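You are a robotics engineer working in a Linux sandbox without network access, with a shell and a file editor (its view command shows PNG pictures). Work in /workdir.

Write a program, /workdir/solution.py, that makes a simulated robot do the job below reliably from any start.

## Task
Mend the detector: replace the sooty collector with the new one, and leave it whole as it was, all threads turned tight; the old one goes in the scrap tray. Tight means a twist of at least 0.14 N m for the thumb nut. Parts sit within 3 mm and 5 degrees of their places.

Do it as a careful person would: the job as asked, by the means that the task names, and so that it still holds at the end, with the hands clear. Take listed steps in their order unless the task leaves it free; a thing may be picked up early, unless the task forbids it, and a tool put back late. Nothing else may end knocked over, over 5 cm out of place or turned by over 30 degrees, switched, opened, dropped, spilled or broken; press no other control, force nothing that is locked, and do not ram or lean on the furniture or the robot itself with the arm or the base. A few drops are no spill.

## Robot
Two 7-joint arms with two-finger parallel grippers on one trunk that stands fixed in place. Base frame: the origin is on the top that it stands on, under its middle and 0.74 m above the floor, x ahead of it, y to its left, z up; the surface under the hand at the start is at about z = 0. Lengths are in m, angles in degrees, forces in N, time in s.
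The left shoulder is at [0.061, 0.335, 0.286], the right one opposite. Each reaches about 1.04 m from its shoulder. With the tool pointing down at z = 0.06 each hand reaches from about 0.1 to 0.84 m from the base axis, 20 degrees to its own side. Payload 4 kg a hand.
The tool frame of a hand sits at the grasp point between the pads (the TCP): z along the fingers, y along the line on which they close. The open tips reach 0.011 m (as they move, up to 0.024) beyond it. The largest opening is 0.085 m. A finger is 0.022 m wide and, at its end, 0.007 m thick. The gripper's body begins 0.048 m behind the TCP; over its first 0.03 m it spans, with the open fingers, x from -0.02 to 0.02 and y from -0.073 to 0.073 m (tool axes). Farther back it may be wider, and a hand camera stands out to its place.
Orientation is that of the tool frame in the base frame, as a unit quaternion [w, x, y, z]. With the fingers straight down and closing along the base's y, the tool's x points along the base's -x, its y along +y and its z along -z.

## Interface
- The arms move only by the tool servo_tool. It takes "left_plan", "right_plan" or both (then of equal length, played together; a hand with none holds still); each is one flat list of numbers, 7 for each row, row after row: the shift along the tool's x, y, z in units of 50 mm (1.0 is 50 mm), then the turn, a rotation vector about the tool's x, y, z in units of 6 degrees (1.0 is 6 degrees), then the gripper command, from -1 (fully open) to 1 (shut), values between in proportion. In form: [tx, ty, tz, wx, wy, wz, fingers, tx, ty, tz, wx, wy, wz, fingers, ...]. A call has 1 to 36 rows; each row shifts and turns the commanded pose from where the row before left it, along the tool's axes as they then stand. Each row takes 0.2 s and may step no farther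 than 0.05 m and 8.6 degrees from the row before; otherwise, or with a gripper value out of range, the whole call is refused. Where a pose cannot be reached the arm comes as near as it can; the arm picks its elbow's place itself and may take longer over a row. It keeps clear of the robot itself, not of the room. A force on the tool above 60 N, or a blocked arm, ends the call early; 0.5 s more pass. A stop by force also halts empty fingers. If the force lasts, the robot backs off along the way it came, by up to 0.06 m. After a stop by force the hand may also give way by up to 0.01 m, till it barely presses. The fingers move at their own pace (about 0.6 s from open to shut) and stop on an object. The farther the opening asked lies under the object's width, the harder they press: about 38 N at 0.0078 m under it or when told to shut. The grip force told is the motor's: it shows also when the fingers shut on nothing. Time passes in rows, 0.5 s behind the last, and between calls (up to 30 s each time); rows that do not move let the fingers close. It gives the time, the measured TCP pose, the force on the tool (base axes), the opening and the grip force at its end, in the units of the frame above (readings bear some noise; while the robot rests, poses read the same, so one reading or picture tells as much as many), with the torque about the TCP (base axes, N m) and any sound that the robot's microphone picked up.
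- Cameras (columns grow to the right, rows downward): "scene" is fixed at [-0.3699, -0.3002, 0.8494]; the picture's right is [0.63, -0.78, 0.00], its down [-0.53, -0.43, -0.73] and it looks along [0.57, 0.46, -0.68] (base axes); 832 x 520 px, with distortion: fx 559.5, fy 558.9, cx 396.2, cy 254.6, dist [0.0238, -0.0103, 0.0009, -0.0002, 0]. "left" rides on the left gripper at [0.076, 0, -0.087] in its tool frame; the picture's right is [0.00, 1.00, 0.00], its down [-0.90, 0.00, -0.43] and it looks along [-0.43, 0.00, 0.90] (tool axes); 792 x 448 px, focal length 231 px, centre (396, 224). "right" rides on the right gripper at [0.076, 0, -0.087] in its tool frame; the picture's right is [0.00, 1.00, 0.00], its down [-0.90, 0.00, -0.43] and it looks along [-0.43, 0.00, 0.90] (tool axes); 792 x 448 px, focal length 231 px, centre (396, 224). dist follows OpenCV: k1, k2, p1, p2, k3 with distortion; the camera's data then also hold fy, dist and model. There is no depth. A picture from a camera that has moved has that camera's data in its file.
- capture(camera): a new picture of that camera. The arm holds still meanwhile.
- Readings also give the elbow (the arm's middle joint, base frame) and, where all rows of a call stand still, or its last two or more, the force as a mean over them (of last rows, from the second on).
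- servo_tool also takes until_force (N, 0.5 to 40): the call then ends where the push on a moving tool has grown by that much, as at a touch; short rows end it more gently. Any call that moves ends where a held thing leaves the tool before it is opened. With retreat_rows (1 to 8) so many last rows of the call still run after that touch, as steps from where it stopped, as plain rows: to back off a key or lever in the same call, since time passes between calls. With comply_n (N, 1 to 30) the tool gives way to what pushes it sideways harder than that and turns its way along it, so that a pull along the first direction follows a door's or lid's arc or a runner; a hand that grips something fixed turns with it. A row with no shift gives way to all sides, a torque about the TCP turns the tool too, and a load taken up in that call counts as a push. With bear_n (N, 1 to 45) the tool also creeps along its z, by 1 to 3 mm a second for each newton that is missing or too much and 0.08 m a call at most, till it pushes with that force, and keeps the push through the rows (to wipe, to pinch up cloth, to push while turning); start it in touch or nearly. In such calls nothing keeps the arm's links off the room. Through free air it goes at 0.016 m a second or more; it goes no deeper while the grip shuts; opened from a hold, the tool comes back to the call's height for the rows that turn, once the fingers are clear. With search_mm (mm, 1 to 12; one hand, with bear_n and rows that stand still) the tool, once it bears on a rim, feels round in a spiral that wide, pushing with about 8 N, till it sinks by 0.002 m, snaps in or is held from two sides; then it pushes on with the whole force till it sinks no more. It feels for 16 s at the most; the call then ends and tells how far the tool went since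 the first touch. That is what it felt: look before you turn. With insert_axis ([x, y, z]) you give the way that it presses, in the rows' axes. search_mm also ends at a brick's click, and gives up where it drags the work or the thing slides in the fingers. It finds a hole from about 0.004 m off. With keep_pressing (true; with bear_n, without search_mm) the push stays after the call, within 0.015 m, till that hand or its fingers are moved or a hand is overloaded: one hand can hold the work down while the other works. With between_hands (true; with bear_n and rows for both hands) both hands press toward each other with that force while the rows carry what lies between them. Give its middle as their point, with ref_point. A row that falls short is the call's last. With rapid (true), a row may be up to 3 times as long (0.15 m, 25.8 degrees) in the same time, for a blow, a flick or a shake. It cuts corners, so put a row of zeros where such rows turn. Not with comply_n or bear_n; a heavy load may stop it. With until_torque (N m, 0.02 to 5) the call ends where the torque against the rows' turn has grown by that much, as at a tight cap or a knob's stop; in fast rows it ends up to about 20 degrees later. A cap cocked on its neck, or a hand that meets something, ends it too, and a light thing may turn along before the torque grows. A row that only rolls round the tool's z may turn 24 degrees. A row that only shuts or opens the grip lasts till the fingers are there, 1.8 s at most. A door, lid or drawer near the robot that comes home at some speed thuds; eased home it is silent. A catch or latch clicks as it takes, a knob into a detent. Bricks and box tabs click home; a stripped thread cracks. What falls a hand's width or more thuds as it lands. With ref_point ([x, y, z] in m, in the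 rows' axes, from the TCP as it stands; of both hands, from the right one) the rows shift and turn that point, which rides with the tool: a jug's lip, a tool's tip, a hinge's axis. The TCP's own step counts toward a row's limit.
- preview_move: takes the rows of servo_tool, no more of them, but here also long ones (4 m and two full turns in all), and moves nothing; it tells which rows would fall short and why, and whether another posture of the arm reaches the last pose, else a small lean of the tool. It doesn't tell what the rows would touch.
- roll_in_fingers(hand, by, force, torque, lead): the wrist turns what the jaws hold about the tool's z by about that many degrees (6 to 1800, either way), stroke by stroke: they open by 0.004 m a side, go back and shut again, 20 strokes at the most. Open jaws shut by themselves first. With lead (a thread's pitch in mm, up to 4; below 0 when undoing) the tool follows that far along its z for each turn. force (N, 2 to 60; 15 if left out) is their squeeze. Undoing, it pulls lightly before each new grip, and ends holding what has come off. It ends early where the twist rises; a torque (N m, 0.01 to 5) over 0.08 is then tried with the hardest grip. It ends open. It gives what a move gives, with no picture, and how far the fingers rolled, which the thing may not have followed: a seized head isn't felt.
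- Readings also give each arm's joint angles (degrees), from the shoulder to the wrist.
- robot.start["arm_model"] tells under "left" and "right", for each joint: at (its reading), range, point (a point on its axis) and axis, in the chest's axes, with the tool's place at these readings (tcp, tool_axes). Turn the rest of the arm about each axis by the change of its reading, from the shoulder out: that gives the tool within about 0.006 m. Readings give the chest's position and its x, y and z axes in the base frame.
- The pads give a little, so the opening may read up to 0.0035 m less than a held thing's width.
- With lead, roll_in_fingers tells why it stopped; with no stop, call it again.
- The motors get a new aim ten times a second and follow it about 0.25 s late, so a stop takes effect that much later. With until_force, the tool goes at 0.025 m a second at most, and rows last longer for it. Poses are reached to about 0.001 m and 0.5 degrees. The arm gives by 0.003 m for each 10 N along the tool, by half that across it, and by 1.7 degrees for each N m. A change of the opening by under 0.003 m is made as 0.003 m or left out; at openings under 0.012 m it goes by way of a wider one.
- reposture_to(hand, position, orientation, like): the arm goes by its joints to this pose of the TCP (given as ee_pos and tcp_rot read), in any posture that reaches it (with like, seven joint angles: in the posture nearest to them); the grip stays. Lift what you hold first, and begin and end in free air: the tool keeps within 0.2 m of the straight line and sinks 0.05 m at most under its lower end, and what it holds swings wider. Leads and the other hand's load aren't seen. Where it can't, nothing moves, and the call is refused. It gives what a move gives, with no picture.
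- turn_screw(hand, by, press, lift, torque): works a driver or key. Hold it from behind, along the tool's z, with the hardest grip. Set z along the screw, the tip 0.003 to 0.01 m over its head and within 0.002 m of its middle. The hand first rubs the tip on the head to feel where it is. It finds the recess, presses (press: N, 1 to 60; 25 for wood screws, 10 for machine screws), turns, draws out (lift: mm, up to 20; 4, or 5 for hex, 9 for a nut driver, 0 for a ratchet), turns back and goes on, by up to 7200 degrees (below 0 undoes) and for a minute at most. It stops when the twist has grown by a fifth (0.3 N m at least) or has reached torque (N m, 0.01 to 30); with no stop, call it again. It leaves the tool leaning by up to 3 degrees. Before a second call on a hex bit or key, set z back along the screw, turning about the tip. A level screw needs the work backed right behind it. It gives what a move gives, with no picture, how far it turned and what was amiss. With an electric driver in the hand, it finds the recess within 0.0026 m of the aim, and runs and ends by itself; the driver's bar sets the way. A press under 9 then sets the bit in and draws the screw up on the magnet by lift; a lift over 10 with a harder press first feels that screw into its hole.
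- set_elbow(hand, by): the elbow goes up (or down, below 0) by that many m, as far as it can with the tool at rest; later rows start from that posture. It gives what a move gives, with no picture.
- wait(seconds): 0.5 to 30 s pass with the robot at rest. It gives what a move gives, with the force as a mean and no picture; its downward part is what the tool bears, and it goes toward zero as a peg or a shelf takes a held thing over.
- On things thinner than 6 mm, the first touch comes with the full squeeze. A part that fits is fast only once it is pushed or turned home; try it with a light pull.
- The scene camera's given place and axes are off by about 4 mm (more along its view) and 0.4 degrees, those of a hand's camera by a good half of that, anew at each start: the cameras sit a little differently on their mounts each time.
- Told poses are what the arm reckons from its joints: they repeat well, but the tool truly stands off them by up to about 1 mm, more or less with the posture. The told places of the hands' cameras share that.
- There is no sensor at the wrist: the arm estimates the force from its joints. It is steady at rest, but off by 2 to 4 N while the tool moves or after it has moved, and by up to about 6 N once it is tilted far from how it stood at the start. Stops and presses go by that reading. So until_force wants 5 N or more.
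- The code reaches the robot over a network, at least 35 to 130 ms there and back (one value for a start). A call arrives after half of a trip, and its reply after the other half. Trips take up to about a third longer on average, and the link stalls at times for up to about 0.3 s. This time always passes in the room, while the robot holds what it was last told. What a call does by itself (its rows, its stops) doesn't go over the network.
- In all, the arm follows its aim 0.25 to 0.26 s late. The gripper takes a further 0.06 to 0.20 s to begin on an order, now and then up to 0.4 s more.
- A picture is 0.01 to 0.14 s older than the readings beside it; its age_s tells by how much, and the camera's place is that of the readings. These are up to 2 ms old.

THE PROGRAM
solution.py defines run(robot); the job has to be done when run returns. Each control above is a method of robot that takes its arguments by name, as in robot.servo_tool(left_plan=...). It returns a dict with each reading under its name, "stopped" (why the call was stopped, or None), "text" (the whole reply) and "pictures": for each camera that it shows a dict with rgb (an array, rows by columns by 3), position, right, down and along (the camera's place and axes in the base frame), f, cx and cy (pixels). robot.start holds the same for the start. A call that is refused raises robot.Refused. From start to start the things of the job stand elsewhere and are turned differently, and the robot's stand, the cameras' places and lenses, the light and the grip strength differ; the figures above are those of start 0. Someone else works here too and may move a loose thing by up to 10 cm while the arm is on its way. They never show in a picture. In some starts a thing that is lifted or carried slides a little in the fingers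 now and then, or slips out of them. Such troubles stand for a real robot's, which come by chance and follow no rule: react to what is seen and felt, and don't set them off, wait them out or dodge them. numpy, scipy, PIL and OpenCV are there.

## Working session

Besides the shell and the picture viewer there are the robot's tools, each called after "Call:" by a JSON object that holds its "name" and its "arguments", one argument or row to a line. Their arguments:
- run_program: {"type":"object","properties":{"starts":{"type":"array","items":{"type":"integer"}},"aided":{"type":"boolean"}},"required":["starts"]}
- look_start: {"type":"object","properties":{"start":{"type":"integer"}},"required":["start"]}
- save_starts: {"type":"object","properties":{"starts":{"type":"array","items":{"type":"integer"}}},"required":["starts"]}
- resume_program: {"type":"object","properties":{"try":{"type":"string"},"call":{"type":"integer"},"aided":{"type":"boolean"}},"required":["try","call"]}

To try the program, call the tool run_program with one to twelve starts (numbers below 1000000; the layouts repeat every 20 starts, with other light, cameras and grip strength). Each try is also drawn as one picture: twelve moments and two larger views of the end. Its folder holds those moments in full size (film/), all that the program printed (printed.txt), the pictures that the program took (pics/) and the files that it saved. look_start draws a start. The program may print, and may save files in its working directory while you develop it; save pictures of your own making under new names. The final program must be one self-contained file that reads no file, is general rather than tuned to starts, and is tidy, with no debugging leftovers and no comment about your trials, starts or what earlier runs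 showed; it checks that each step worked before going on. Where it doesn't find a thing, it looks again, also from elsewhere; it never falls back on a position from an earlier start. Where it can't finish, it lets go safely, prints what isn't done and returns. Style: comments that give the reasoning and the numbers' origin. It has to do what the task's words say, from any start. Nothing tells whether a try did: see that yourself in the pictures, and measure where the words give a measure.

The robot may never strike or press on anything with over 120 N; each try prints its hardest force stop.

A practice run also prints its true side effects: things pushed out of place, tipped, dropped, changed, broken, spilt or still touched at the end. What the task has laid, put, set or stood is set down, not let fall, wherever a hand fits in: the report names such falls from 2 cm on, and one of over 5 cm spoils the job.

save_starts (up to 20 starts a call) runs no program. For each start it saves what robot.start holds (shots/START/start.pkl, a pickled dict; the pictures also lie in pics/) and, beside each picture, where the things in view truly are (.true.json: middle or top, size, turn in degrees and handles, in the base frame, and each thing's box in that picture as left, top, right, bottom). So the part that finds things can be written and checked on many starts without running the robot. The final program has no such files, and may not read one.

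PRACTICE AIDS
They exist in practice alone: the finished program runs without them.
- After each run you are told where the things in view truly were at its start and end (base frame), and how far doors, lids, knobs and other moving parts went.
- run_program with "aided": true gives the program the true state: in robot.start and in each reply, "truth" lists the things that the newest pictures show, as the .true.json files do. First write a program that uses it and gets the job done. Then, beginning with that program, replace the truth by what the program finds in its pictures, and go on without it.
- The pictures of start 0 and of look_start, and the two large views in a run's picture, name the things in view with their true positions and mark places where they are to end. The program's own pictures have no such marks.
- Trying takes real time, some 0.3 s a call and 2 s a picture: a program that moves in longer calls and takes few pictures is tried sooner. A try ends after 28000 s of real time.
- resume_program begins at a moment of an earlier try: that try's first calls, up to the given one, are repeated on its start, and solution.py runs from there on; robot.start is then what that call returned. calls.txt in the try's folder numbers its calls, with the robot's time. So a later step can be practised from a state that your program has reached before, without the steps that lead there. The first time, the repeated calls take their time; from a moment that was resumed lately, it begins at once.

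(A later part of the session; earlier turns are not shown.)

```bash
cd /workdir; cat src/d_hand.py src/e_bench.py
```

```text
# ------------------------------------------------------------------------------------------------
# The hand. A pose is (x, y, z, yaw, pitch): fingers down, leaned by pitch about the line on which
# they close, then turned by yaw about the vertical. Yaw is not wrapped, as the wrist winds up.
# ------------------------------------------------------------------------------------------------

SHUT = 1.0
WIDEST = 0.085
TIPS = 0.024          # how far the fingertips reach beyond the TCP when they are nearly shut
PAD = 0.011           # half a finger's width
WRIST = 0.31          # how far behind the TCP the wrist's axes meet
CAMERA = np.array([0.076, 0.0, -0.087])     # its place in the hand's frame
TOUCH = 6.0           # N; the force estimate wanders by 2 to 4 N while the arm moves
STROKE = 23.5         # degrees a row; a plain roll may have 24


def orientation(pose):
    return turn(pose[3], 180 + pose[4])


def wrist(pose):
    return pose[:3] - WRIST * orientation(pose)[:, 2]


def yaws(start=0.0, step=15.0):
    """Yaws in steps from one, over all that the wrist might reach."""
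    return wrap(start) + np.arange(-360, 361, step)


def between(start, end, step, degrees):
    """Evenly spaced poses from start (left out) to end."""
    count = max(np.linalg.norm((end - start)[:3]) / step, np.linalg.norm((end - start)[3:]) / degrees, 1)
    return list(np.linspace(start, end, int(np.ceil(count)) + 1)[1:])


def box_points(low, high, spacing=0.008):
    """Points all over the faces of a box."""
    lines = [np.linspace(a, b, int(np.ceil((b - a) / spacing)) + 1) for a, b in zip(low, high)]
    points = np.stack(np.meshgrid(*lines), axis=-1).reshape(-1, 3)
    return points[(np.isclose(points, low) | np.isclose(points, high)).any(axis=1)]


@lru_cache(maxsize=None)
def part_points(kind):
    """A part's surface in its own frame."""
    if kind.length:
        return box_points((*-kind.size / 2, 0.002), (*kind.size / 2, kind.height))
    return np.vstack([radius * heading(np.arange(0, 360, 30.0)) + h * UP
                      for radius, low, high in kind.sections for h in np.linspace(low, high, 4)])


@lru_cache(maxsize=200)
def hand_points(opening):
    """The hand's surface in its own frame, by the robot's data sheet and a little generous.
    The pads are drawn 0.006 thicker inward, as nothing else may get between them and a part."""
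    half = opening / 2
    arm = [0.047 * heading(np.arange(0, 360, 15.0)) - z * UP for z in np.arange(0.078, WRIST + 0.06, 0.025)]
    pad = box_points((-PAD, half - 0.006, -0.018), (PAD, half + 0.008, TIPS))
    return np.vstack([pad, pad * [1, -1, 1],
                      box_points((-0.02, -half - 0.031, -0.048), (0.02, half + 0.031, -0.018)),   # links
                      box_points((-0.02, -0.073, -0.09), (0.02, 0.073, -0.048)),                  # body
                      box_points((0.04, -0.047, -0.125), (0.095, 0.047, -0.078), 0.012),          # camera
                      *arm])


class Hand:
    def __init__(self, robot, side):
        self.robot, self.side = robot, side
        self.shoulder = np.array([0.061, 0.335 if side == "left" else -0.335, 0.286])
        model = robot.start["arm_model"][side]
        # The arms mirror each other: the last joint counts with the yaw on one, against it on the other.
        self.joint_sense = -np.sign(np.dot(model["axis"][6], model["tool_axes"][2]))
        self.mount = np.zeros(8)
        self.table_colour = None
        self.fingers = -1.0
        self.holding = False
        self.wrist_offset = None
        self.read(robot.start)

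    def read(self, reply):
        w, x, y, z = reply[self.side + "_tcp_rot"]
        self.axes = Rotation.from_quat([x, y, z, w]).as_matrix()
        yaw = np.degrees(np.arctan2(-self.axes[0, 1], self.axes[1, 1]))
        pitch = np.degrees(np.arctan2(self.axes[2, 0], -self.axes[2, 2]))
        self.pose = np.r_[reply[self.side + "_ee_pos"], yaw, pitch]
        # The last joint tells which of the yaws a full turn apart this is.
        joint = self.joint_sense * reply[self.side + "_joint angles"][6]
        if self.wrist_offset is not None:
            self.pose[3] += 360 * round((joint - self.wrist_turn(self.pose)) / 360)
        self.wrist_offset = joint - self.pose[3] + self.swing(self.pose)
        self.opening = reply[self.side + "_opening"]
        self.stopped = reply.get("stopped")

    def look(self):
        self.read(self.robot.wait(seconds=0.5))     # the arm creeps on for a moment after a move
        picture = self.robot.capture(camera=self.side)["pictures"][self.side]
        view = View(picture, self.pose[:3], self.mount, self.table_colour)
        self.table_colour = view.table_colour
        return view

    def row(self, shift=(0, 0, 0), degrees=(0, 0, 0)):
        return [float(v) for v in (*np.divide(shift, 0.05), *np.divide(degrees, 6.0), self.fingers)]

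    def roll(self, degrees, rate):
        count = int(abs(degrees) / (rate + 1e-9)) + 1
        return [self.row(degrees=(0, 0, degrees / count))] * count

    def rows_through(self, poses):
        position, axes, rows = self.pose[:3], self.axes, []
        # A push may have rolled the hand sideways, which no pose describes; that is undone first.
        askew = Rotation.from_matrix(axes.T @ orientation(self.pose)).as_rotvec(degrees=True)
        if np.linalg.norm(askew) > 1:
            count = int(np.linalg.norm(askew) / 7.5) + 1
            axes, rows = orientation(self.pose), [self.row(degrees=askew / count)] * count
        for pose in poses:
            goal = orientation(pose)
            rows.append(self.row(axes.T @ (pose[:3] - position),
                                 Rotation.from_matrix(axes.T @ goal).as_rotvec(degrees=True)))
            position, axes = pose[:3], goal
        return rows

    def play(self, rows, **options):
        """Run the rows; True if the robot ended them early."""
        for first in range(0, len(rows), 36):
            plan = [value for row in rows[first:first + 36] for value in row]
            self.read(self.robot.servo_tool(**{self.side + "_plan": plan}, **options))
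            if self.holding and (self.opening < 0.005 or "left the tool" in (self.stopped or "")):
                self.holding = False
                raise Lost
            if self.stopped:
                return True
        return False

    def move(self, *corners):
        """Through free air, resting for a row at each corner so that it isn't cut. A load goes at
        0.1 m a second, so that it would fall on the spot rather than roll away."""
        poses, step = [self.pose], 0.02 if self.holding else 0.04
        for corner in corners:
            if len(poses) == 1 or not np.allclose(corner, poses[-1]):
                poses += between(poses[-1], corner, step, 7.5) + [corner]
        if self.play(self.rows_through(poses[1:])):
            raise Failure(f"the arm was stopped on its way: {self.stopped}")

    def feel(self, z, force=TOUCH, step=0.003, over=None):
        """Straight up or down to z, above the pose `over`; True if it met something before."""
        goal = raised(self.pose if over is None else over, z)
        return self.play(self.rows_through(between(self.pose, goal, step, 7.5)), until_force=force)

    def set_opening(self, opening):
        """Shut with the full force for None, else go to that opening."""
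        self.holding = False
        fingers = SHUT if opening is None else 1 - 2 * min(opening / WIDEST, 1)
        if fingers != self.fingers:
            self.fingers = fingers
            self.play([self.row()])

    def grips(self):
        """Whether something is between the shut fingers; empty ones would close within 0.6 s."""
        self.play([self.row()] * 3)
        self.holding = self.opening > 0.005
        return self.holding

    def twist(self, degrees, rate=STROKE, **options):
        """Shut the fingers and roll the wrist, above 0 the way that tightens; returns how far."""
        start, self.fingers, self.holding = self.pose[3], SHUT, True
        self.play([self.row()] + self.roll(degrees, rate), **options)
        return start - self.pose[3]

    def wind_back(self, pose, opening):
        """Open the fingers and roll back to a pose. They are centred on it only afterwards, as
        the pose that is read in or right after a grip is a strained one."""
        self.set_opening(opening)
        if self.play(self.roll(self.pose[3] - pose[3], STROKE)):
            raise Failure(f"the wrist was stopped: {self.stopped}")
        self.move(pose)

    def can_follow(self, corners):
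        """Whether the robot itself finds the whole way in reach and clear of its own body."""
        poses = [self.pose]
        for corner in corners:
            poses += between(poses[-1], corner, 0.08, 35.0)
        plan = [value for row in self.rows_through(poses[1:]) for value in row]
        try:
            return "fall short" not in self.robot.preview_move(**{self.side + "_plan": plan})["text"]
        except self.robot.Refused:
            return False

    def swing(self, pose):
        return np.degrees(np.arctan2(pose[1] - self.shoulder[1], pose[0] - self.shoulder[0]))

    def wrist_turn(self, pose):
        """The last joint's angle to expect at a pose: it makes up for the arm's swing as well."""
        return self.wrist_offset + pose[3] - self.swing(pose)

    def stretch(self, pose):
        """How far the wrist is from the shoulder; the elbow allows 0.243 to 0.73."""
        return np.linalg.norm(wrist(pose) - self.shoulder)

    def may_reach(self, pose):
        """A quick guess before the robot is asked."""
        return 0.255 < self.stretch(pose) < 0.68 and abs(self.wrist_turn(pose)) < 155

    def strain(self, pose):
        """0 for an easy pose. It grows toward the last joint's ends, near the shoulder, where the
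        elbow has to swing wildly, and where the hand leans back toward the post."""
        return (max(abs(self.wrist_turn(pose)) - 110, 0) / 30 + 50 * max(0.31 - self.stretch(pose), 0)
                + 0.4 * abs(pose[4]) * max(0.2 - wrist(pose)[0], 0))

    def is_over(self, pose):
        """Where a pose is out of reach, the arm comes as near as it can without reporting a stop."""
        return apart(self.pose, pose) < 0.005 and np.abs(self.pose - pose)[3:].max() < 4


# ------------------------------------------------------------------------------------------------
# The bench: what stands where, as a map of heights that the hand has to stay above.
# ------------------------------------------------------------------------------------------------

@dataclass(eq=False)
class Part:
    kind: Kind
    name: str
    place: np.ndarray          # where it was last seen or set down
    seated: bool = True        # in its place on the detector
    seat_yaw: float = 0.0      # the yaw that it had there
    tried: list = field(default_factory=list)      # where it has been sought since it was last held
    awkward: list = field(default_factory=list)    # spots from which it could only be moved elsewhere

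    @property
    def spot(self):
        return self.kind.spot(self.place)

    @property
    def top(self):
        return self.place[2] + self.kind.span(self.place[4])[1]

    @property
    def surface(self):
        return part_points(self.kind) @ turn(*self.place[3:]).T + self.place[:3]


class Clearance:
    """How far a set of points stays from everything in a map of heights."""

    # Margins, and what each adds to the cost of a pose.
    COSTS = {0.0: 14, 0.002: 7.5, 0.004: 3.8, 0.007: 2.1, 0.010: 1.5, 0.015: 1}

    def __init__(self, bench, without):
        self.patch, heights = bench.patch, bench.heights(without)
        grown = [cv2.dilate(heights, self.patch.disc(margin)) for margin in self.COSTS]
        # With no margin at all, a wall gets the benefit of the doubt as well.
        grown[0] = np.maximum(bench.known_heights(without), cv2.erode(bench.unknown, self.patch.disc(0.008)))
        # No margin is kept from the table and the tray's floor, since parts are set down on them.
        self.maps = np.dstack([np.where(g > TRAY_FLOOR + 0.001, g + margin, -0.001)
                               for g, margin in zip(grown, self.COSTS)])

    def of(self, points, pose):
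        """The widest margin that these points of the hand's frame keep at a pose; -1 if they collide."""
        placed = points @ orientation(pose).T + pose[:3]
        kept = (self.patch.lookup(self.maps, placed) < placed[:, 2:]).all(axis=0)
        return max([-1.0] + [margin for margin, ok in zip(self.COSTS, kept) if ok])


class Bench:
    def __init__(self, centre, yaw):
        self.patch = Patch((0.15, 0.0), 0.5, 0.002)
        self.centre, self.yaw = centre, yaw        # the detector's axis and the line of its studs
        self.pipes = self.pipes_on(1) + self.pipes_on(-1)      # till it is seen which side has them
        self.tray = None                           # (point, yaw)
        self.parts = []
        self.bare = np.zeros(self.patch.xy.shape[:2], bool)
        self.unknown = np.zeros(self.bare.shape, np.float32)

    @property
    def studs(self):
        return [self.centre + side * STUD_OFFSET * heading(self.yaw)[:2] for side in (-1, 1)]

    def pipes_on(self, side):
        """The middles of the two brass gas pipes, if they stick out of this side of the block."""
        return [self.centre + turn(self.yaw)[:2, :2] @ (along, side * 0.042) for along in (-0.03, 0.03)]

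    def find_pipes(self, views):
        def brass(pipes):
            return sum(np.nansum(view.sample("brass", np.c_[pipes, [0.016] * 2][None])) for view in views)

        self.pipes = max(map(self.pipes_on, (1, -1)), key=brass)

    def distance(self, centre, size=(0, 0), yaw=0.0):
        """From each cell to a rectangle, or to a point."""
        local = (self.patch.xy - centre[:2]) @ turn(yaw)[:2, :2]
        return np.linalg.norm(np.maximum(np.abs(local) - np.divide(size, 2), 0), axis=-1)

    def distance_to(self, part):
        kind, (yaw, tilt) = part.kind, part.place[3:]
        if kind.length:
            return self.distance(part.place, kind.size, yaw)
        if tilt > 80 and tilt < 110:
            return self.distance(part.spot, (kind.height, 2 * kind.radius), yaw)
        return np.maximum(self.distance(part.spot) - kind.radius, 0)

    def in_tray(self):
        return self.distance(self.tray[0], TRAY_SIZE - 0.012, self.tray[1]) == 0

    def known_heights(self, without=()):
        heights = np.zeros(self.bare.shape, np.float32)

        def add(height, distance, radius=0.0):
            covered = distance <= radius + self.patch.step / 2
            heights[covered] = np.maximum(heights[covered], height)

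        # The robot: the post's foot, plate and mast, and the feet of both arms.
        add(0.07, self.distance((0.005, 0)), 0.05)
        add(0.10, self.distance((-0.02, 0), (0.19, 0.06)))
        add(0.60, self.distance((-0.045, 0), (0.10, 0)), 0.018)
        for side in (-1, 1):
            add(0.60, self.distance((0.061, side * 0.335)), 0.048)
        # The detector: block, ears, socket, gas pipes and studs.
        add(BLOCK_TOP, self.distance(self.centre, BLOCK_SIZE, self.yaw))
        add(0.010, self.distance(self.centre, (0.184, 0.022), self.yaw))
        add(0.056, self.distance(self.centre), 0.022)
        for pipe in self.pipes:
            add(0.021, self.distance(pipe, (0.011, 0.018), self.yaw))
        for stud in self.studs:
            add(0.099, self.distance(stud), 0.004)
        if self.tray:
            add(TRAY_RIM, self.distance(self.tray[0], TRAY_SIZE, self.tray[1]))
            heights[self.in_tray()] = TRAY_FLOOR
        for part in self.parts:
            if part not in without:
                add(part.top, self.distance_to(part))
        return heights

    def height_under(self, part, point):
        """The top of what stands at a point, leaving out the part itself."""
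        return float(self.known_heights((part,))[self.distance(point) < 0.008].max())

    def heights(self, without=()):
        return np.maximum(self.known_heights(without), self.unknown)

    def hidden(self, points, eye, heights):
        """Which of these points lie in or behind something, as seen from the eye."""
        sights = (points + share * (eye - points) for share in np.arange(0, 0.75, 0.015))
        return np.any([self.patch.lookup(heights, sight) > sight[..., 2] for sight in sights], axis=0)

    def map_table(self, view):
        """Find the bare table. Whatever else is large and not a known thing counts as a wall that
        leans back like the leaflet, which stands 0.265 high and 20 degrees off the vertical."""
        known = self.known_heights()
        around = self.distance(self.centre, (0.184, 0.064), self.yaw)
        self.bare = bare_table(view, self.patch, (around > 0.01) & (around < 0.03)) & (known == 0)
        explained = self.hidden(self.patch.at(0.0), view.eye, known)
        explained = cv2.dilate(np.uint8(explained), self.patch.disc(0.008)) > 0
        walls = cv2.morphologyEx(np.uint8(~self.bare & ~explained), cv2.MORPH_OPEN, self.patch.disc(0.03))
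        # A small part and a shadow can make a blot of 0.07 together; a wall is over 0.12 each way.
        _, labels, stats, _ = cv2.connectedComponentsWithStats(walls)
        walls[stats[labels, cv2.CC_STAT_AREA] < (0.12 / self.patch.step) ** 2] = 0
        # Its side edges are upright, so depth along y counts tenfold. Blur and shadow end the plain
        # table at least 0.008 before its foot.
        depth = ndimage.distance_transform_edt(walls, sampling=(10, 1)) * self.patch.step - 0.008
        self.unknown = np.clip(depth * np.tan(np.radians(73)), 0, 0.275).astype(np.float32)

    def room(self, load):
        """For each cell, how far the free table reaches around it."""
        room = cv2.distanceTransform(np.uint8(self.bare), cv2.DIST_L2, 5) * self.patch.step
        room = np.minimum(room, self.distance(self.tray[0], TRAY_SIZE, self.tray[1]) - 0.01)
        for part in self.parts:
            if not part.seated and part is not load:
                # The open fingers and their links need 0.025 beside a part to take it again.
                room = np.minimum(room, self.distance_to(part) - 0.02)
        return room

    def seats(self, part):
        """The points over which a part belongs, the studs or the detector's axis, if they are free."""
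        rivals = [p for p in self.parts if p.seated and p is not part and p.kind.seat == part.kind.seat]
        return [seat for seat in (self.studs if part.kind is NUT else [self.centre])
                if all(apart(seat, p.place) > 0.01 for p in rivals)]

    def footings(self, part, point, within, step):
        """The spots near a point on which a lost part may rest: on the table, in the tray, on the
        block or the plate, or anywhere along the way down to its seat."""
        others = [p for p in self.parts if p is not part]
        heights = self.known_heights((part,))
        levels = np.float32([TRAY_FLOOR, BLOCK_TOP] + [p.top for p in others if p.kind is PLATE])
        floor, needs = heights * np.isin(heights, levels), 0.6 * part.kind.radius
        # Ears, pipes and the tray's rim are drawn too large to rule a spot out.
        free = cv2.dilate(heights, self.patch.disc(needs)) < np.maximum(floor, TRAY_RIM) + 0.001
        free &= self.unknown < 0.03
        for other in others:
            free &= (self.distance_to(other) > needs) | (other.kind is PLATE)
        spots = Patch(point, within, step).spots(0.0)
        spots[:, 2] = self.patch.lookup(floor, spots)
        spots = spots[self.patch.lookup(free, spots)]
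        # What lies half on a parked plate has its other end on the table.
        found = [spots, spots[np.isclose(spots[:, 2], PLATE.height, atol=0.003)] * [1, 1, 0]]
        for seat in self.seats(part):
            if apart(seat, point) < within:
                top = max(self.height_under(part, seat), part.kind.seat)
                found.append(Patch(seat, 0.005, step).spots(*np.arange(part.kind.seat, top + 0.002, 0.003)))
        return np.vstack(found)

    def worth_matching(self, part, view):
        """The footings of a part on which a picture would show it, and doesn't show bare table."""
        spots = self.footings(part, view.eye, 0.3, 0.002)
        middles = spots + part.kind.height / 2 * UP
        # The line of sight is followed from where it leaves the part, which may sit around another.
        hidden = self.hidden(middles + part.kind.radius * unit(view.eye - middles), view.eye, self.heights((part,)))
        bare = self.patch.lookup(bare_table(view, self.patch, self.bare), spots) & (spots[:, 2] == 0)
        return spots[view.shows(middles) & ~bare & ~hidden]

    def concealed(self, part, poses):
        """For each pose of the hand, the share of a part that other things would hide from the camera."""
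        eyes = np.reshape([pose[:3] + orientation(pose) @ CAMERA for pose in poses], (-1, 3))
        points = part.spot + part.kind.radius * (UP + heading(np.arange(0, 360, 90.0)))
        return self.hidden(points, eyes[:, None], self.heights((part,))).mean(axis=1)

    def misses(self, part, view):
        """Whether a picture shows bare table where a part was left standing on it."""
        if part.seated or part.place[4] or part.place[2] > TRAY_FLOOR / 2 or apart(part.place, view.eye) > 0.25:
            return False
        top = raised(part.place[:3], part.top)
        in_sight = view.shows(top) and not self.hidden(top, view.eye, self.known_heights((part,)))
        return in_sight and vanished(view, part.kind, part.place)
```

```bash
cd /workdir; cat src/f_grasp.py; sed -n 1,330p src/g_job.py
```

```text
# ------------------------------------------------------------------------------------------------
# Ways to hold a part. One that has fallen over is stood up by taking it with the hand leaning one
# way and setting it down with the hand leaning the other; one on its head takes two such turns.
# ------------------------------------------------------------------------------------------------

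LEANS = np.arange(-48, 67, 6.0)     # beyond these the camera, or the wrist, would meet the table
PLAY = 0.009                        # between a part and each open finger; ample for one seen from near


class Option(NamedTuple):
    """A pose that the hand might go to."""
    cost: float
    pose: np.ndarray
    gap: float = 0.0       # the opening that has to fit in there, if not the present one
    tilt: float = 0.0      # for a grasp: the tilt at which the part is then to be set down
    rough: bool = False    # for a grasp: only good for moving the part to free table


def gap_for(kind, tilt=0.0):
    return (2 * kind.radius if tilt else kind.width) + 2 * PLAY


@lru_cache(maxsize=None)
def hold(kind, tilt, lean, goal):
    """The deepest hold that keeps the tips off the table both now and with the part turned to the
    tilt `goal`: the TCP from the part's foot, in the hand's yaw, and the length that the pads cover."""

    def lowest_tcp(part_tilt, pitch):
        below, above = kind.span(part_tilt)
        tips = 0.0015 - below if part_tilt % 180 else above - kind.reach
        return tips + TIPS * np.cos(np.radians(pitch)) + PAD * abs(np.sin(np.radians(pitch)))

    axes, axis = turn(0, 180 + lean), turn(0, tilt)[:, 2]
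    if goal == tilt:
        # With no turn to make, the pads are centred on the stretch that they may hold.
        middle = kind.reach / 2 if abs(tilt) == 180 else kind.height - kind.reach / 2
        direction, value = axes[:, 0], axes[:, 0] @ axis * middle
    else:
        # A part that is only laid on its side may drop the last 0.003, which makes the hold deeper.
        direction, value = turn(0, goal - tilt)[2], lowest_tcp(goal, lean + goal - tilt) - 0.003 * (goal != 0)
    tcp = np.linalg.solve([UP, (0, 1, 0), direction], [lowest_tcp(tilt, lean), 0, value])
    held = (np.outer(np.arange(*kind.sections[-1][1:], 0.0005), axis) - tcp) @ axes
    return tcp, 0.0005 * np.sum((np.abs(held[:, 0]) < PAD) & (held[:, 2] < TIPS))


def grasps(kind, place, pitch):
    """The ways to take a part. Best is one that has it upright with the hand at `pitch`, and at
    the part's own yaw, as the hand then retraces the poses in which it took it off and set it down."""
    options = []
    if place[4] not in kind.tilts:
        return options
    for sense in (1, -1) if place[4] else (1,):
        tilt = sense * place[4]
        if place[4] % 180:
            turned = yaws(place[3] + 90 * (1 - sense), 360)
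        else:
            turned = yaws(place[3], 180 if kind.length else 15)
        for lean, goal in product(LEANS, [sense * lower for lower in kind.tilts if lower < place[4] - 35] + [tilt]):
            put = lean + goal - tilt
            if LEANS[0] <= put <= LEANS[-1]:
                tcp, covered = hold(kind, tilt, lean, goal)
                if tilt:
                    # Each further turn or move costs 10; a short hold is a weak one.
                    cost = 10 * (goal != 0) + 10 * (goal == tilt) + max(abs(lean), abs(put)) / 30
                    cost += 0.02 / max(covered, 0.001)
                else:
                    cost = abs(lean - pitch) / 10 + 3 * (lean != pitch)
                options += [Option(cost + 0.7 * (abs(wrap(yaw - place[3])) > 1),
                                   np.r_[place[:3] + turn(yaw) @ tcp, yaw, lean], gap_for(kind, tilt), goal)
                            for yaw in turned if covered > 0.0045]
    return options


def rough_grasps(part):
    """Ways to get hold of a part that is cornered or leans on something: from any side, and if need
    be by one end, with little play, or with only the tips of the pads or their edges."""
    kind, place, surface, spot = part.kind, part.place, part.surface, part.spot
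    top, lying = part.top, place[4] % 180 != 0 or kind is PLATE
    middle = raised(spot, (spot[2] + top) / 2 if lying else top - 0.007)
    slides = (0, -0.025, 0.025, -0.05, 0.05) if kind.length else (0, -0.012, 0.012) if top > 0.024 and lying else [0]
    options = []
    for yaw, slide in product(yaws(place[3]), slides):
        aim = middle + slide * heading(place[3])
        width = 2 * np.abs((surface[surface[:, 2] > aim[2] - 0.012] - aim) @ heading(yaw + 90)).max()
        # The jaws turn a part that they meet askew, which takes room; along or across it stays put.
        askew = abs(np.sin(np.radians(2 * (yaw - place[3])))) * (lying or kind is EDGEWISE)
        for lean, depth, aside, play in product(LEANS[::2], (0.010, 0.003), (0.0, -0.007, 0.007), (PLAY, 0.004)):
            cos, sin, _ = heading(lean)
            # How far the tips pass the aim, with their lower corner 0.0015 over what the part rests on.
            past = min(depth, (aim[2] - spot[2] - 0.0015 - PAD * abs(sin) + aside * sin) / cos)
            if past > 0.002 and width + 2 * play < WIDEST:
                cost = 3 * askew + 60 * abs(slide) + 4 * (aside != 0) + 2 * (play != PLAY)
                cost += 0.012 / past + abs(lean) / 30
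                pose = np.r_[aim + turn(yaw, 180 + lean) @ (aside, 0, past - TIPS), yaw, lean]
                options.append(Option(cost, pose, round(width + 2 * play, 3), place[4], rough=True))
    return options


def touches(part):
    """Ways to set the lower edge of the shut fingertips on top of a part; on the plate, between its holes."""
    slides = (-0.03, 0.03, -0.058, 0.058) if part.kind.length else [0.0]
    options = []
    for slide, yaw, lean in product(slides, yaws(0, 30), LEANS[::2]):
        tip = turn(yaw, 180 + lean) @ (-PAD * np.sign(lean), 0, TIPS)
        point = raised(part.spot, part.top) + slide * heading(part.place[3])
        options.append(Option(abs(lean) / 15 + 40 * abs(slide), np.r_[point - tip, yaw, lean]))
    return options


@dataclass
class Load:
    """A part in the hand."""
    part: Part
    foot: np.ndarray       # the middle of its foot in the hand's frame
    yaw: float             # its yaw less the hand's
    pitch: float           # the hand's pitch at which it stands upright
    tilt: float = 0.0      # at which it is to be set down
    exact: bool = False    # measured on the table and taken straight from above, so fit to be put in
    edgewise: bool = False     # the plate on its edge; `foot` is then where it will lie once tipped over

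    def place(self, pose):
        return np.r_[pose[:3] + orientation(pose) @ self.foot, pose[3] + self.yaw, pose[4] - self.pitch]

    def pose(self, spot, yaw):
        """The hand's pose, at this yaw, in which the part rests on a spot."""
        pose = np.r_[self.part.kind.resting(np.array(spot), yaw, self.tilt)[:4], self.pitch + self.tilt]
        pose[:3] -= orientation(pose) @ self.foot
        return pose

    def released(self, pose):
        """Its place once it is let go in this pose."""
        kind, yaw = self.part.kind, pose[3] + (self.yaw if self.tilt == 0 else 180 * (self.tilt < 0))
        return kind.resting(kind.spot(self.place(pose)), yaw, kind.settled(self.tilt))

    def points(self, slide=0.0):
        """Its surface in the hand's frame, and again slid down the fingers."""
        points = part_points(self.part.kind) @ turn(0, 180 + self.pitch) + self.foot
        return np.vstack([points, points + slide * UP])


# ------------------------------------------------------------------------------------------------
# The job.
# ------------------------------------------------------------------------------------------------

SURVEY = np.array([0.18, 0.0, 0.33, 0.0, 0.0])   # sees the table between the arms, from over the leaflet
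LOOKOUTS = [(0.2, 0.0)] + [(x, side * y) for x, y in ((0.2, 0.16), (0.08, 0.12), (0.34, 0.16), (0.28, 0.38))
                           for side in (1, -1)]
DETOURS = ((0.06, 0), (0, 0.05), (0, -0.05), (0.13, 0), (0.2, 0))     # to get round the post or an arm's foot
HOVER = 0.05             # above a grasp: the tips clear the part, and the camera sees it from near
WEAK, STRONG = 0.26, 0.42     # scores of a single picture: clutter often has the first, seldom the second
SEEN = 0.34              # the score from near that is good enough to go by
THREAD = 2200.0          # degrees from tight to off: a good six turns
TIGHT = 0.3              # N m; twice the 0.14 asked for, as the wrist's estimate errs by up to 0.15
EASE = 150.0             # degrees by which one nut alone tips the plate; it is backed off so far till the other is on
NUT_GAP = NUT.width + 0.009     # the opening with which the fingers go back for another stroke


class Job:
    def __init__(self, robot):
        self.robot = robot
        # The arm that starts over the middle of the table does the work.
        self.side, self.idle = sorted(("left", "right"), key=lambda side: abs(robot.start[side + "_ee_pos"][1]))
        self.hand = Hand(robot, self.side)
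        self.bench = self.load = self.came_from = None
        self.bumps = 0

    # -- Getting about -----------------------------------------------------------------------------

    def clearance(self, *without):
        return Clearance(self.bench, (*without, self.load and self.load.part))

    def route(self, goal, clearance, beyond):
        """Corners of a way to the goal: up, level (if need be with a bend) and down again, no
        higher than it takes to pass everything by 0.01. The arm must also reach the poses `beyond`."""
        hand, points = self.hand, hand_points(self.hand.opening)
        if self.load:
            # A load may slide down till its top is at the fingertips.
            points = np.vstack([points, self.load.points(slide=self.load.part.kind.reach)])
        middle = (hand.pose + goal) / 2
        detours = [[]] + [[middle + [x, y, 0, 0, 0]] for x, y in DETOURS]
        # Next to either end the way can't be roomier than that end is.
        ends = min(clearance.of(points, hand.pose), clearance.of(points, goal), 0.01)
        low, asked = max(hand.pose[2], goal[2]), 0
        heights = np.arange(low, max(low, SURVEY[2]) + 0.04, 0.02)
        # High up only the robot itself is near, and of that it keeps clear by its own model as well.
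        for z, margin in [(z, 0.01) for z in heights] + [(z, 0.002) for z in heights if z > 0.2]:
            for detour in detours:
                corners = [raised(pose, z) for pose in (hand.pose, *detour, goal)]
                level = [p for a, b in zip(corners, corners[1:]) for p in between(a, b, 0.012, 8.0)]
                # Nor may it lead the wrist close by the shoulder.
                nearest = min(hand.stretch(corners[0]), hand.stretch(corners[-1]), 0.29) - 0.005
                if all(clearance.of(points, p) >= (margin if 1 < i < len(level) - 2 else min(ends, margin))
                       and hand.stretch(p) > nearest for i, p in enumerate(level)):
                    if hand.can_follow([*corners, goal, *beyond]):
                        return [*corners, goal]
                    asked += 1
                    overhead = [raised(p, SURVEY[2]) for p in corners]
                    if asked == 4 or (asked == 1 and not hand.can_follow([*overhead, goal, *beyond])):
                        return None
        return None

    def approach(self, options, lift, without=(), sequel=lambda pose: []):
        """Go to `lift` above the best of the options and return it; None if there is no way to any.
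        `sequel` gives the poses that the arm has to reach after one, or None if that is a dead end."""
        hand, near, way = self.hand, self.clearance(*without), self.clearance()
        load = self.load.points() if self.load else np.empty((0, 3))
        ranked, ruled_out, tries = [], np.empty((0, 5)), 0
        for option in options:
            pose = option.pose
            if hand.may_reach(pose):
                points = np.vstack([hand_points(option.gap or hand.opening), load])
                low, high = (near.of(points, raised(pose, pose[2] + dz)) for dz in (0.002, lift))
                # The fingers feel their way down, so for a cornered part they may try without a margin.
                if high > 0 and (low > 0 or low == 0 and option.rough):
                    effort = hand.strain(pose) + abs(pose[3] - hand.pose[3]) / (200 if self.load else 400)
                    ranked.append((option.cost + Clearance.COSTS[min(low, high)] + effort, option))
        for _, option in sorted(ranked, key=itemgetter(0)):
            pose = option.pose
            # What is next to a pose that failed will hardly do better.
            if tries < 60 and not (np.abs(ruled_out - pose) < (0.015, 0.015, 0.015, 14, 10)).all(axis=1).any():
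                ruled_out = np.vstack([ruled_out, pose])
                later = sequel(pose)
                if later is not None:
                    tries += 1
                    # A pose from which the hand couldn't rise again, as under the other arm, is a trap.
                    beyond = [pose, raised(pose, max(pose[2], 0.18)), *later]
                    if self.travel(self.route(raised(pose, pose[2] + lift), way, beyond)):
                        return option
        return self.approach(options, lift, without, sequel) if tries and self.leave_corner() else None

    def travel(self, corners):
        """Follow a route, if there is one; True if the hand got to its end."""
        if not corners:
            return False
        self.came_from = self.hand.pose
        try:
            self.hand.move(*corners)
        except Failure:
            # The elbow isn't on the map. Other ways are tried, but not at any price.
            self.bumps += 1
            if self.bumps > 3:
                raise
            return False
        return self.hand.is_over(corners[-1])

    def leave_corner(self):
        """Get out into the open: over the middle of the table or, if the hand can't rise where it is,
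        back to where it came from. True if it moved; it does so only once between two goals."""
        hand, back, self.came_from = self.hand, self.came_from, None
        if back is None:
            return False
        goals = [raised(back, hand.pose[2])]
        if hand.can_follow([raised(hand.pose, SURVEY[2])]):
            goals = [np.array([*LOOKOUTS[0], 0.2, hand.pose[3] + turned, 0.0]) for turned in (0, -45, 45)]
        for goal in goals:
            corners = self.route(goal, self.clearance(), [])
            if corners:
                hand.move(*corners[:-1])
                return True
        return False

    def look_at(self, point, distance, count=1, part=None):
        """Pictures of a point from different sides, with the TCP at this distance or as near as there
        is room; if they are to show a part, from sides on which nothing is in the way."""
        poses, costs = [], []
        for farther, pitch, yaw in product((0, 0.03, 0.06, 0.1), (0, -15, 15, -30, 30), yaws(0, 30)):
            # The point is kept 0.025 to the camera's side of the fingers, so that they don't hide it.
            poses.append(np.r_[point - turn(yaw, 180 + pitch) @ (0.025, 0, distance + farther), yaw, pitch])
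            costs.append(20 * farther + abs(pitch) / 20)
        costs = np.add(costs, 6 * self.bench.concealed(part, poses) if part else 0)
        options, views = [Option(*entry) for entry in zip(costs, poses)], []
        while len(views) < count and self.approach(options, 0.0):
            options = [option for option in options if abs(wrap(option.pose[3] - self.hand.pose[3])) > 80]
            views.append(self.hand.look())
        return views

    # -- Finding things ----------------------------------------------------------------------------

    def fold_idle_arm(self):
        """Swing the idle arm to its side, with the upper arm leaning outward instead of over the table."""
        outward = 1 if self.idle == "left" else -1
        with suppress(self.robot.Refused):      # where it stands it only leaves the other less room
            self.robot.reposture_to(hand=self.idle, position=[0.25, 0.68 * outward, 0.42], orientation=[0, 0, 1, 0],
                                    like=[-105, 36, -90, 75, 37, 104, -155])

    def find_detector(self):
        """Look over the table for the blue plate; returns the picture."""
        hand, patch = self.hand, Patch((0.15, 0), 0.45, 0.003)
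        for shift in ((0, 0), (0.1, 0), (0, 0.1), (0, -0.1)):
            corners = [raised(hand.pose, max(hand.pose[2], SURVEY[2])), SURVEY + [*shift, 0, 0, 0]]
            if hand.can_follow(corners):
                hand.move(*corners)
                view = hand.look()
                # A whole plate scores about 0.6, as the nuts and the chimney cover the rest.
                blue = tinted(view, patch, PLATE.seat + PLATE.height, "brass", -1)
                score, centre, yaw = find_rectangle(blue, patch, PLATE.size)
                if score > 0.45:
                    self.bench = Bench(centre, yaw)
                    return view
        raise Failure("could not find the detector")

    def find_tray(self, views):
        """Look for the red tray, first in the given pictures, then from other places."""
        patch = Patch((0.15, 0), 0.45, 0.003)
        for lookout in (None, *LOOKOUTS):
            for view in self.look_at(np.r_[lookout, 0], 0.28) if lookout else views:
                # Whole it scores over 0.9, half hidden by the fingers about 0.7.
                score, centre, yaw = find_rectangle(tinted(view, patch, TRAY_RIM, "red", 1), patch, TRAY_SIZE)
                if score > 0.62:
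                    self.bench.tray = (centre, yaw)
                    return
        raise Failure("could not find the scrap tray")

    def measure_detector(self):
        """Calibrate the camera on the detector and put its parts on the map; returns the pictures."""
        hand, bench, views = self.hand, self.bench, []
        for height in (0.16, 0.18):
            # Four yaws over 225 degrees, about the middle of the wrist's range.
            here = np.array([*bench.centre, height, hand.pose[3], 0.0])
            middle = here[3] - hand.wrist_turn(here)
            for turned in np.copysign(1, here[3] - middle) * np.array([140.0, 65.0, -10.0, -85.0]):
                if self.approach([Option(abs(d) / 20 + dz * 50, np.r_[here[:2], height + dz, middle + turned + d, 0])
                                  for d in (0, -20, 20, -40, 40) for dz in (0, 0.02, 0.04)], 0.0):
                    views.append(hand.look())
            if len(views) >= 3:
                (first, second, _), agree = calibrate(views, bench.centre, bench.yaw)
                if agree > 0.55:
                    bench.centre = (first + second) / 2
                    bench.yaw = float(np.degrees(np.arctan2(*(second - first)[::-1])))
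                    bench.find_pipes(views)
                    return views
        raise Failure("could not make out the nuts and the chimney")

    def survey(self):
        self.fold_idle_arm()
        top = self.find_detector()
        bench = self.bench
        kinds = {"first thumb nut": NUT, "second thumb nut": NUT, "clamp plate": PLATE, "chimney": CHIMNEY,
                 "insulator ring": RING, "sooty collector": SOOTY}
        bench.parts = [Part(kind, name, np.zeros(5)) for name, kind in kinds.items()]
        *self.nuts, self.plate, self.chimney, self.ring, self.old = bench.parts

        def draw_map():
            for part, point in zip(bench.parts, bench.studs + [bench.centre] * 4):
                self.seat(part, point)
            self.find_tray([top])
            bench.map_table(top)

        draw_map()
        views = self.measure_detector()
        draw_map()          # again, now with the camera's true mount
        self.new = Part(COLLECTOR, "new collector", np.array([*LOOKOUTS[0], 0.0, 0.0, 0.0]), seated=False)
        self.search(self.new, [top, *views])
        bench.parts.append(self.new)
        bench.map_table(top)

    def seat(self, part, point):
        part.place, part.seated = np.array([*point[:2], part.kind.seat, self.bench.yaw, 0.0]), True

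    def sight(self, part, views, spots):
        """Update a part's place from near pictures; False if it is on none of these spots."""
        if not views or not len(spots):
            return False
        (score, place, kind), = locate(views, part.kind, spots)
        if score < SEEN:
            return False
        if place[4] % 180 == 0:
            place[3] = part.place[3] + wrap(place[3] - part.place[3], 180) * (kind.length > 0)
        if place[4] == 0:
            fitted, agree = fit(views[-1:], kind, place)
            place = fitted if agree > 0.3 else place
        part.kind, part.place = kind, place
        return True

    def leads(self, part, views):
        """The (score, place) at which each of these pictures, taken alone, seems to show the part."""
        found = []
        for view in views:
            spots = self.bench.worth_matching(part, view)
            for score, place, _ in locate([view], part.kind, spots, count=4) if len(spots) else []:
                # Clutter matches a lying part more easily than an upright one, and is densest on the detector.
                found.append((score - 0.03 * (place[4] != 0) - 0.06 * (part.kind.spot(place)[2] > TRAY_RIM), place))
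        return found

    def confirm(self, part, lead):
        """Look at a lead from two sides. Returns whether the part is there, and the pictures."""
        bench, kind = self.bench, part.kind
        part.place = lead
        views = self.look_at(part.spot, part.top - part.spot[2] + 0.06, 2, part)
        if not self.sight(part, views, bench.footings(part, part.spot, 0.025, 0.001)):
            return False, views
        for seat in bench.seats(part):
            if apart(seat, part.place) < 0.004 and abs(part.place[2] - kind.seat) < (0.008 if kind is NUT else 0.004):
                self.seat(part, seat)
        return True, views

    def search(self, part, views=()):
        """Find a part that isn't where it was. Strong leads are followed at once, weak ones after
        the whole table has been looked over."""
        bench, lookouts = self.bench, [part.place[:2], *LOOKOUTS]
        part.seated = False
        # What is lost over its seat has most likely dropped back onto it.
        leads = [(0.5, np.array([*seat, bench.height_under(part, seat), 0, 0])) for seat in bench.seats(part)
                 if not views and apart(seat, part.place) < 0.015]

        def worth(lead):
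            """A place loses credit each time that it is tried, till the part has been gripped."""
            return lead[0] - 0.12 * sum(apart(lead[1], place) < 0.015 for place in part.tried)

        for _ in range(len(lookouts) + 12):
            leads = sorted((lead for lead in leads + self.leads(part, views) if worth(lead) > WEAK), key=worth)
            if lookouts and not (leads and worth(leads[-1]) > STRONG):
                views = self.look_at(np.r_[lookouts.pop(0), 0], 0.22)
            elif leads:
                best = leads[-1][1]
                part.tried.append(best)
                leads = [lead for lead in leads if apart(lead[1], best) >= 0.015]
                found, views = self.confirm(part, best)
                if found:
                    return
            else:
                break
        raise Failure(f"could not find the {part.name}")

    # -- Taking and setting down -------------------------------------------------------------------

    def hover(self, part, options, blocked):
        """Go above the best of these grasps, or else above a rough one. Sides from which the camera
        couldn't see the part count against a grasp, as do the poses at which the fingers were `blocked`."""
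        bench = self.bench
        # The parts of the stack sit so close together that the map can't tell them apart.
        on_stack = part.seated or any(apart(part.place, seat) < 0.01 for seat in bench.seats(part))
        without = [part] + [p for p in bench.parts if p.seated and on_stack]

        def attempt(grasps):
            concealed = bench.concealed(part, [raised(o.pose, o.pose[2] + HOVER) for o in grasps])
            repeats = [sum(abs(wrap(o.pose[3] - pose[3], 180)) < 25 for pose in blocked) for o in grasps]
            extras = 3 * concealed * (not part.seated) + 8 * np.array(repeats)
            return self.approach([o._replace(cost=o.cost + extra) for o, extra in zip(grasps, extras)], HOVER, without)

        self.hand.set_opening(gap_for(part.kind, part.place[4]))
        option = attempt(options) if part.seated or len(blocked) < 2 else None
        if not option and not part.seated:
            option = attempt(rough_grasps(part))
        if not option:
            raise Cornered(f"found no clear way to the {part.name}")
        self.hand.set_opening(option.gap)
        return option

    def reach_for(self, part, choose):
        """Bring the open fingers down around a part in one of the ways that `choose` gives for its
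        place. Returns that option and whether the part was measured well."""
        hand, bench, settled, blocked = self.hand, self.bench, False, []
        for _ in range(9):
            kind, planned = part.kind, part.place
            option = self.hover(part, choose(planned), blocked)
            above, pose = hand.look(), option.pose
            moved = [p for p in bench.parts if p is not part and bench.misses(p, above)]
            if moved:
                self.search(moved[0])
                continue
            if not (part.seated or settled):
                seen = self.sight(part, [above], Patch(part.spot, 0.025, 0.001).spots(part.spot[2]))
                turned = wrap(part.place[3] - planned[3])
                if not seen or part.kind is not kind or part.place[4] != planned[4] or abs(turned) > 45:
                    # One picture may miss it or mistake how it lies; two from different sides settle it.
                    settled = self.confirm(part, part.place)[0]
                    if not settled:
                        raise Lost
```

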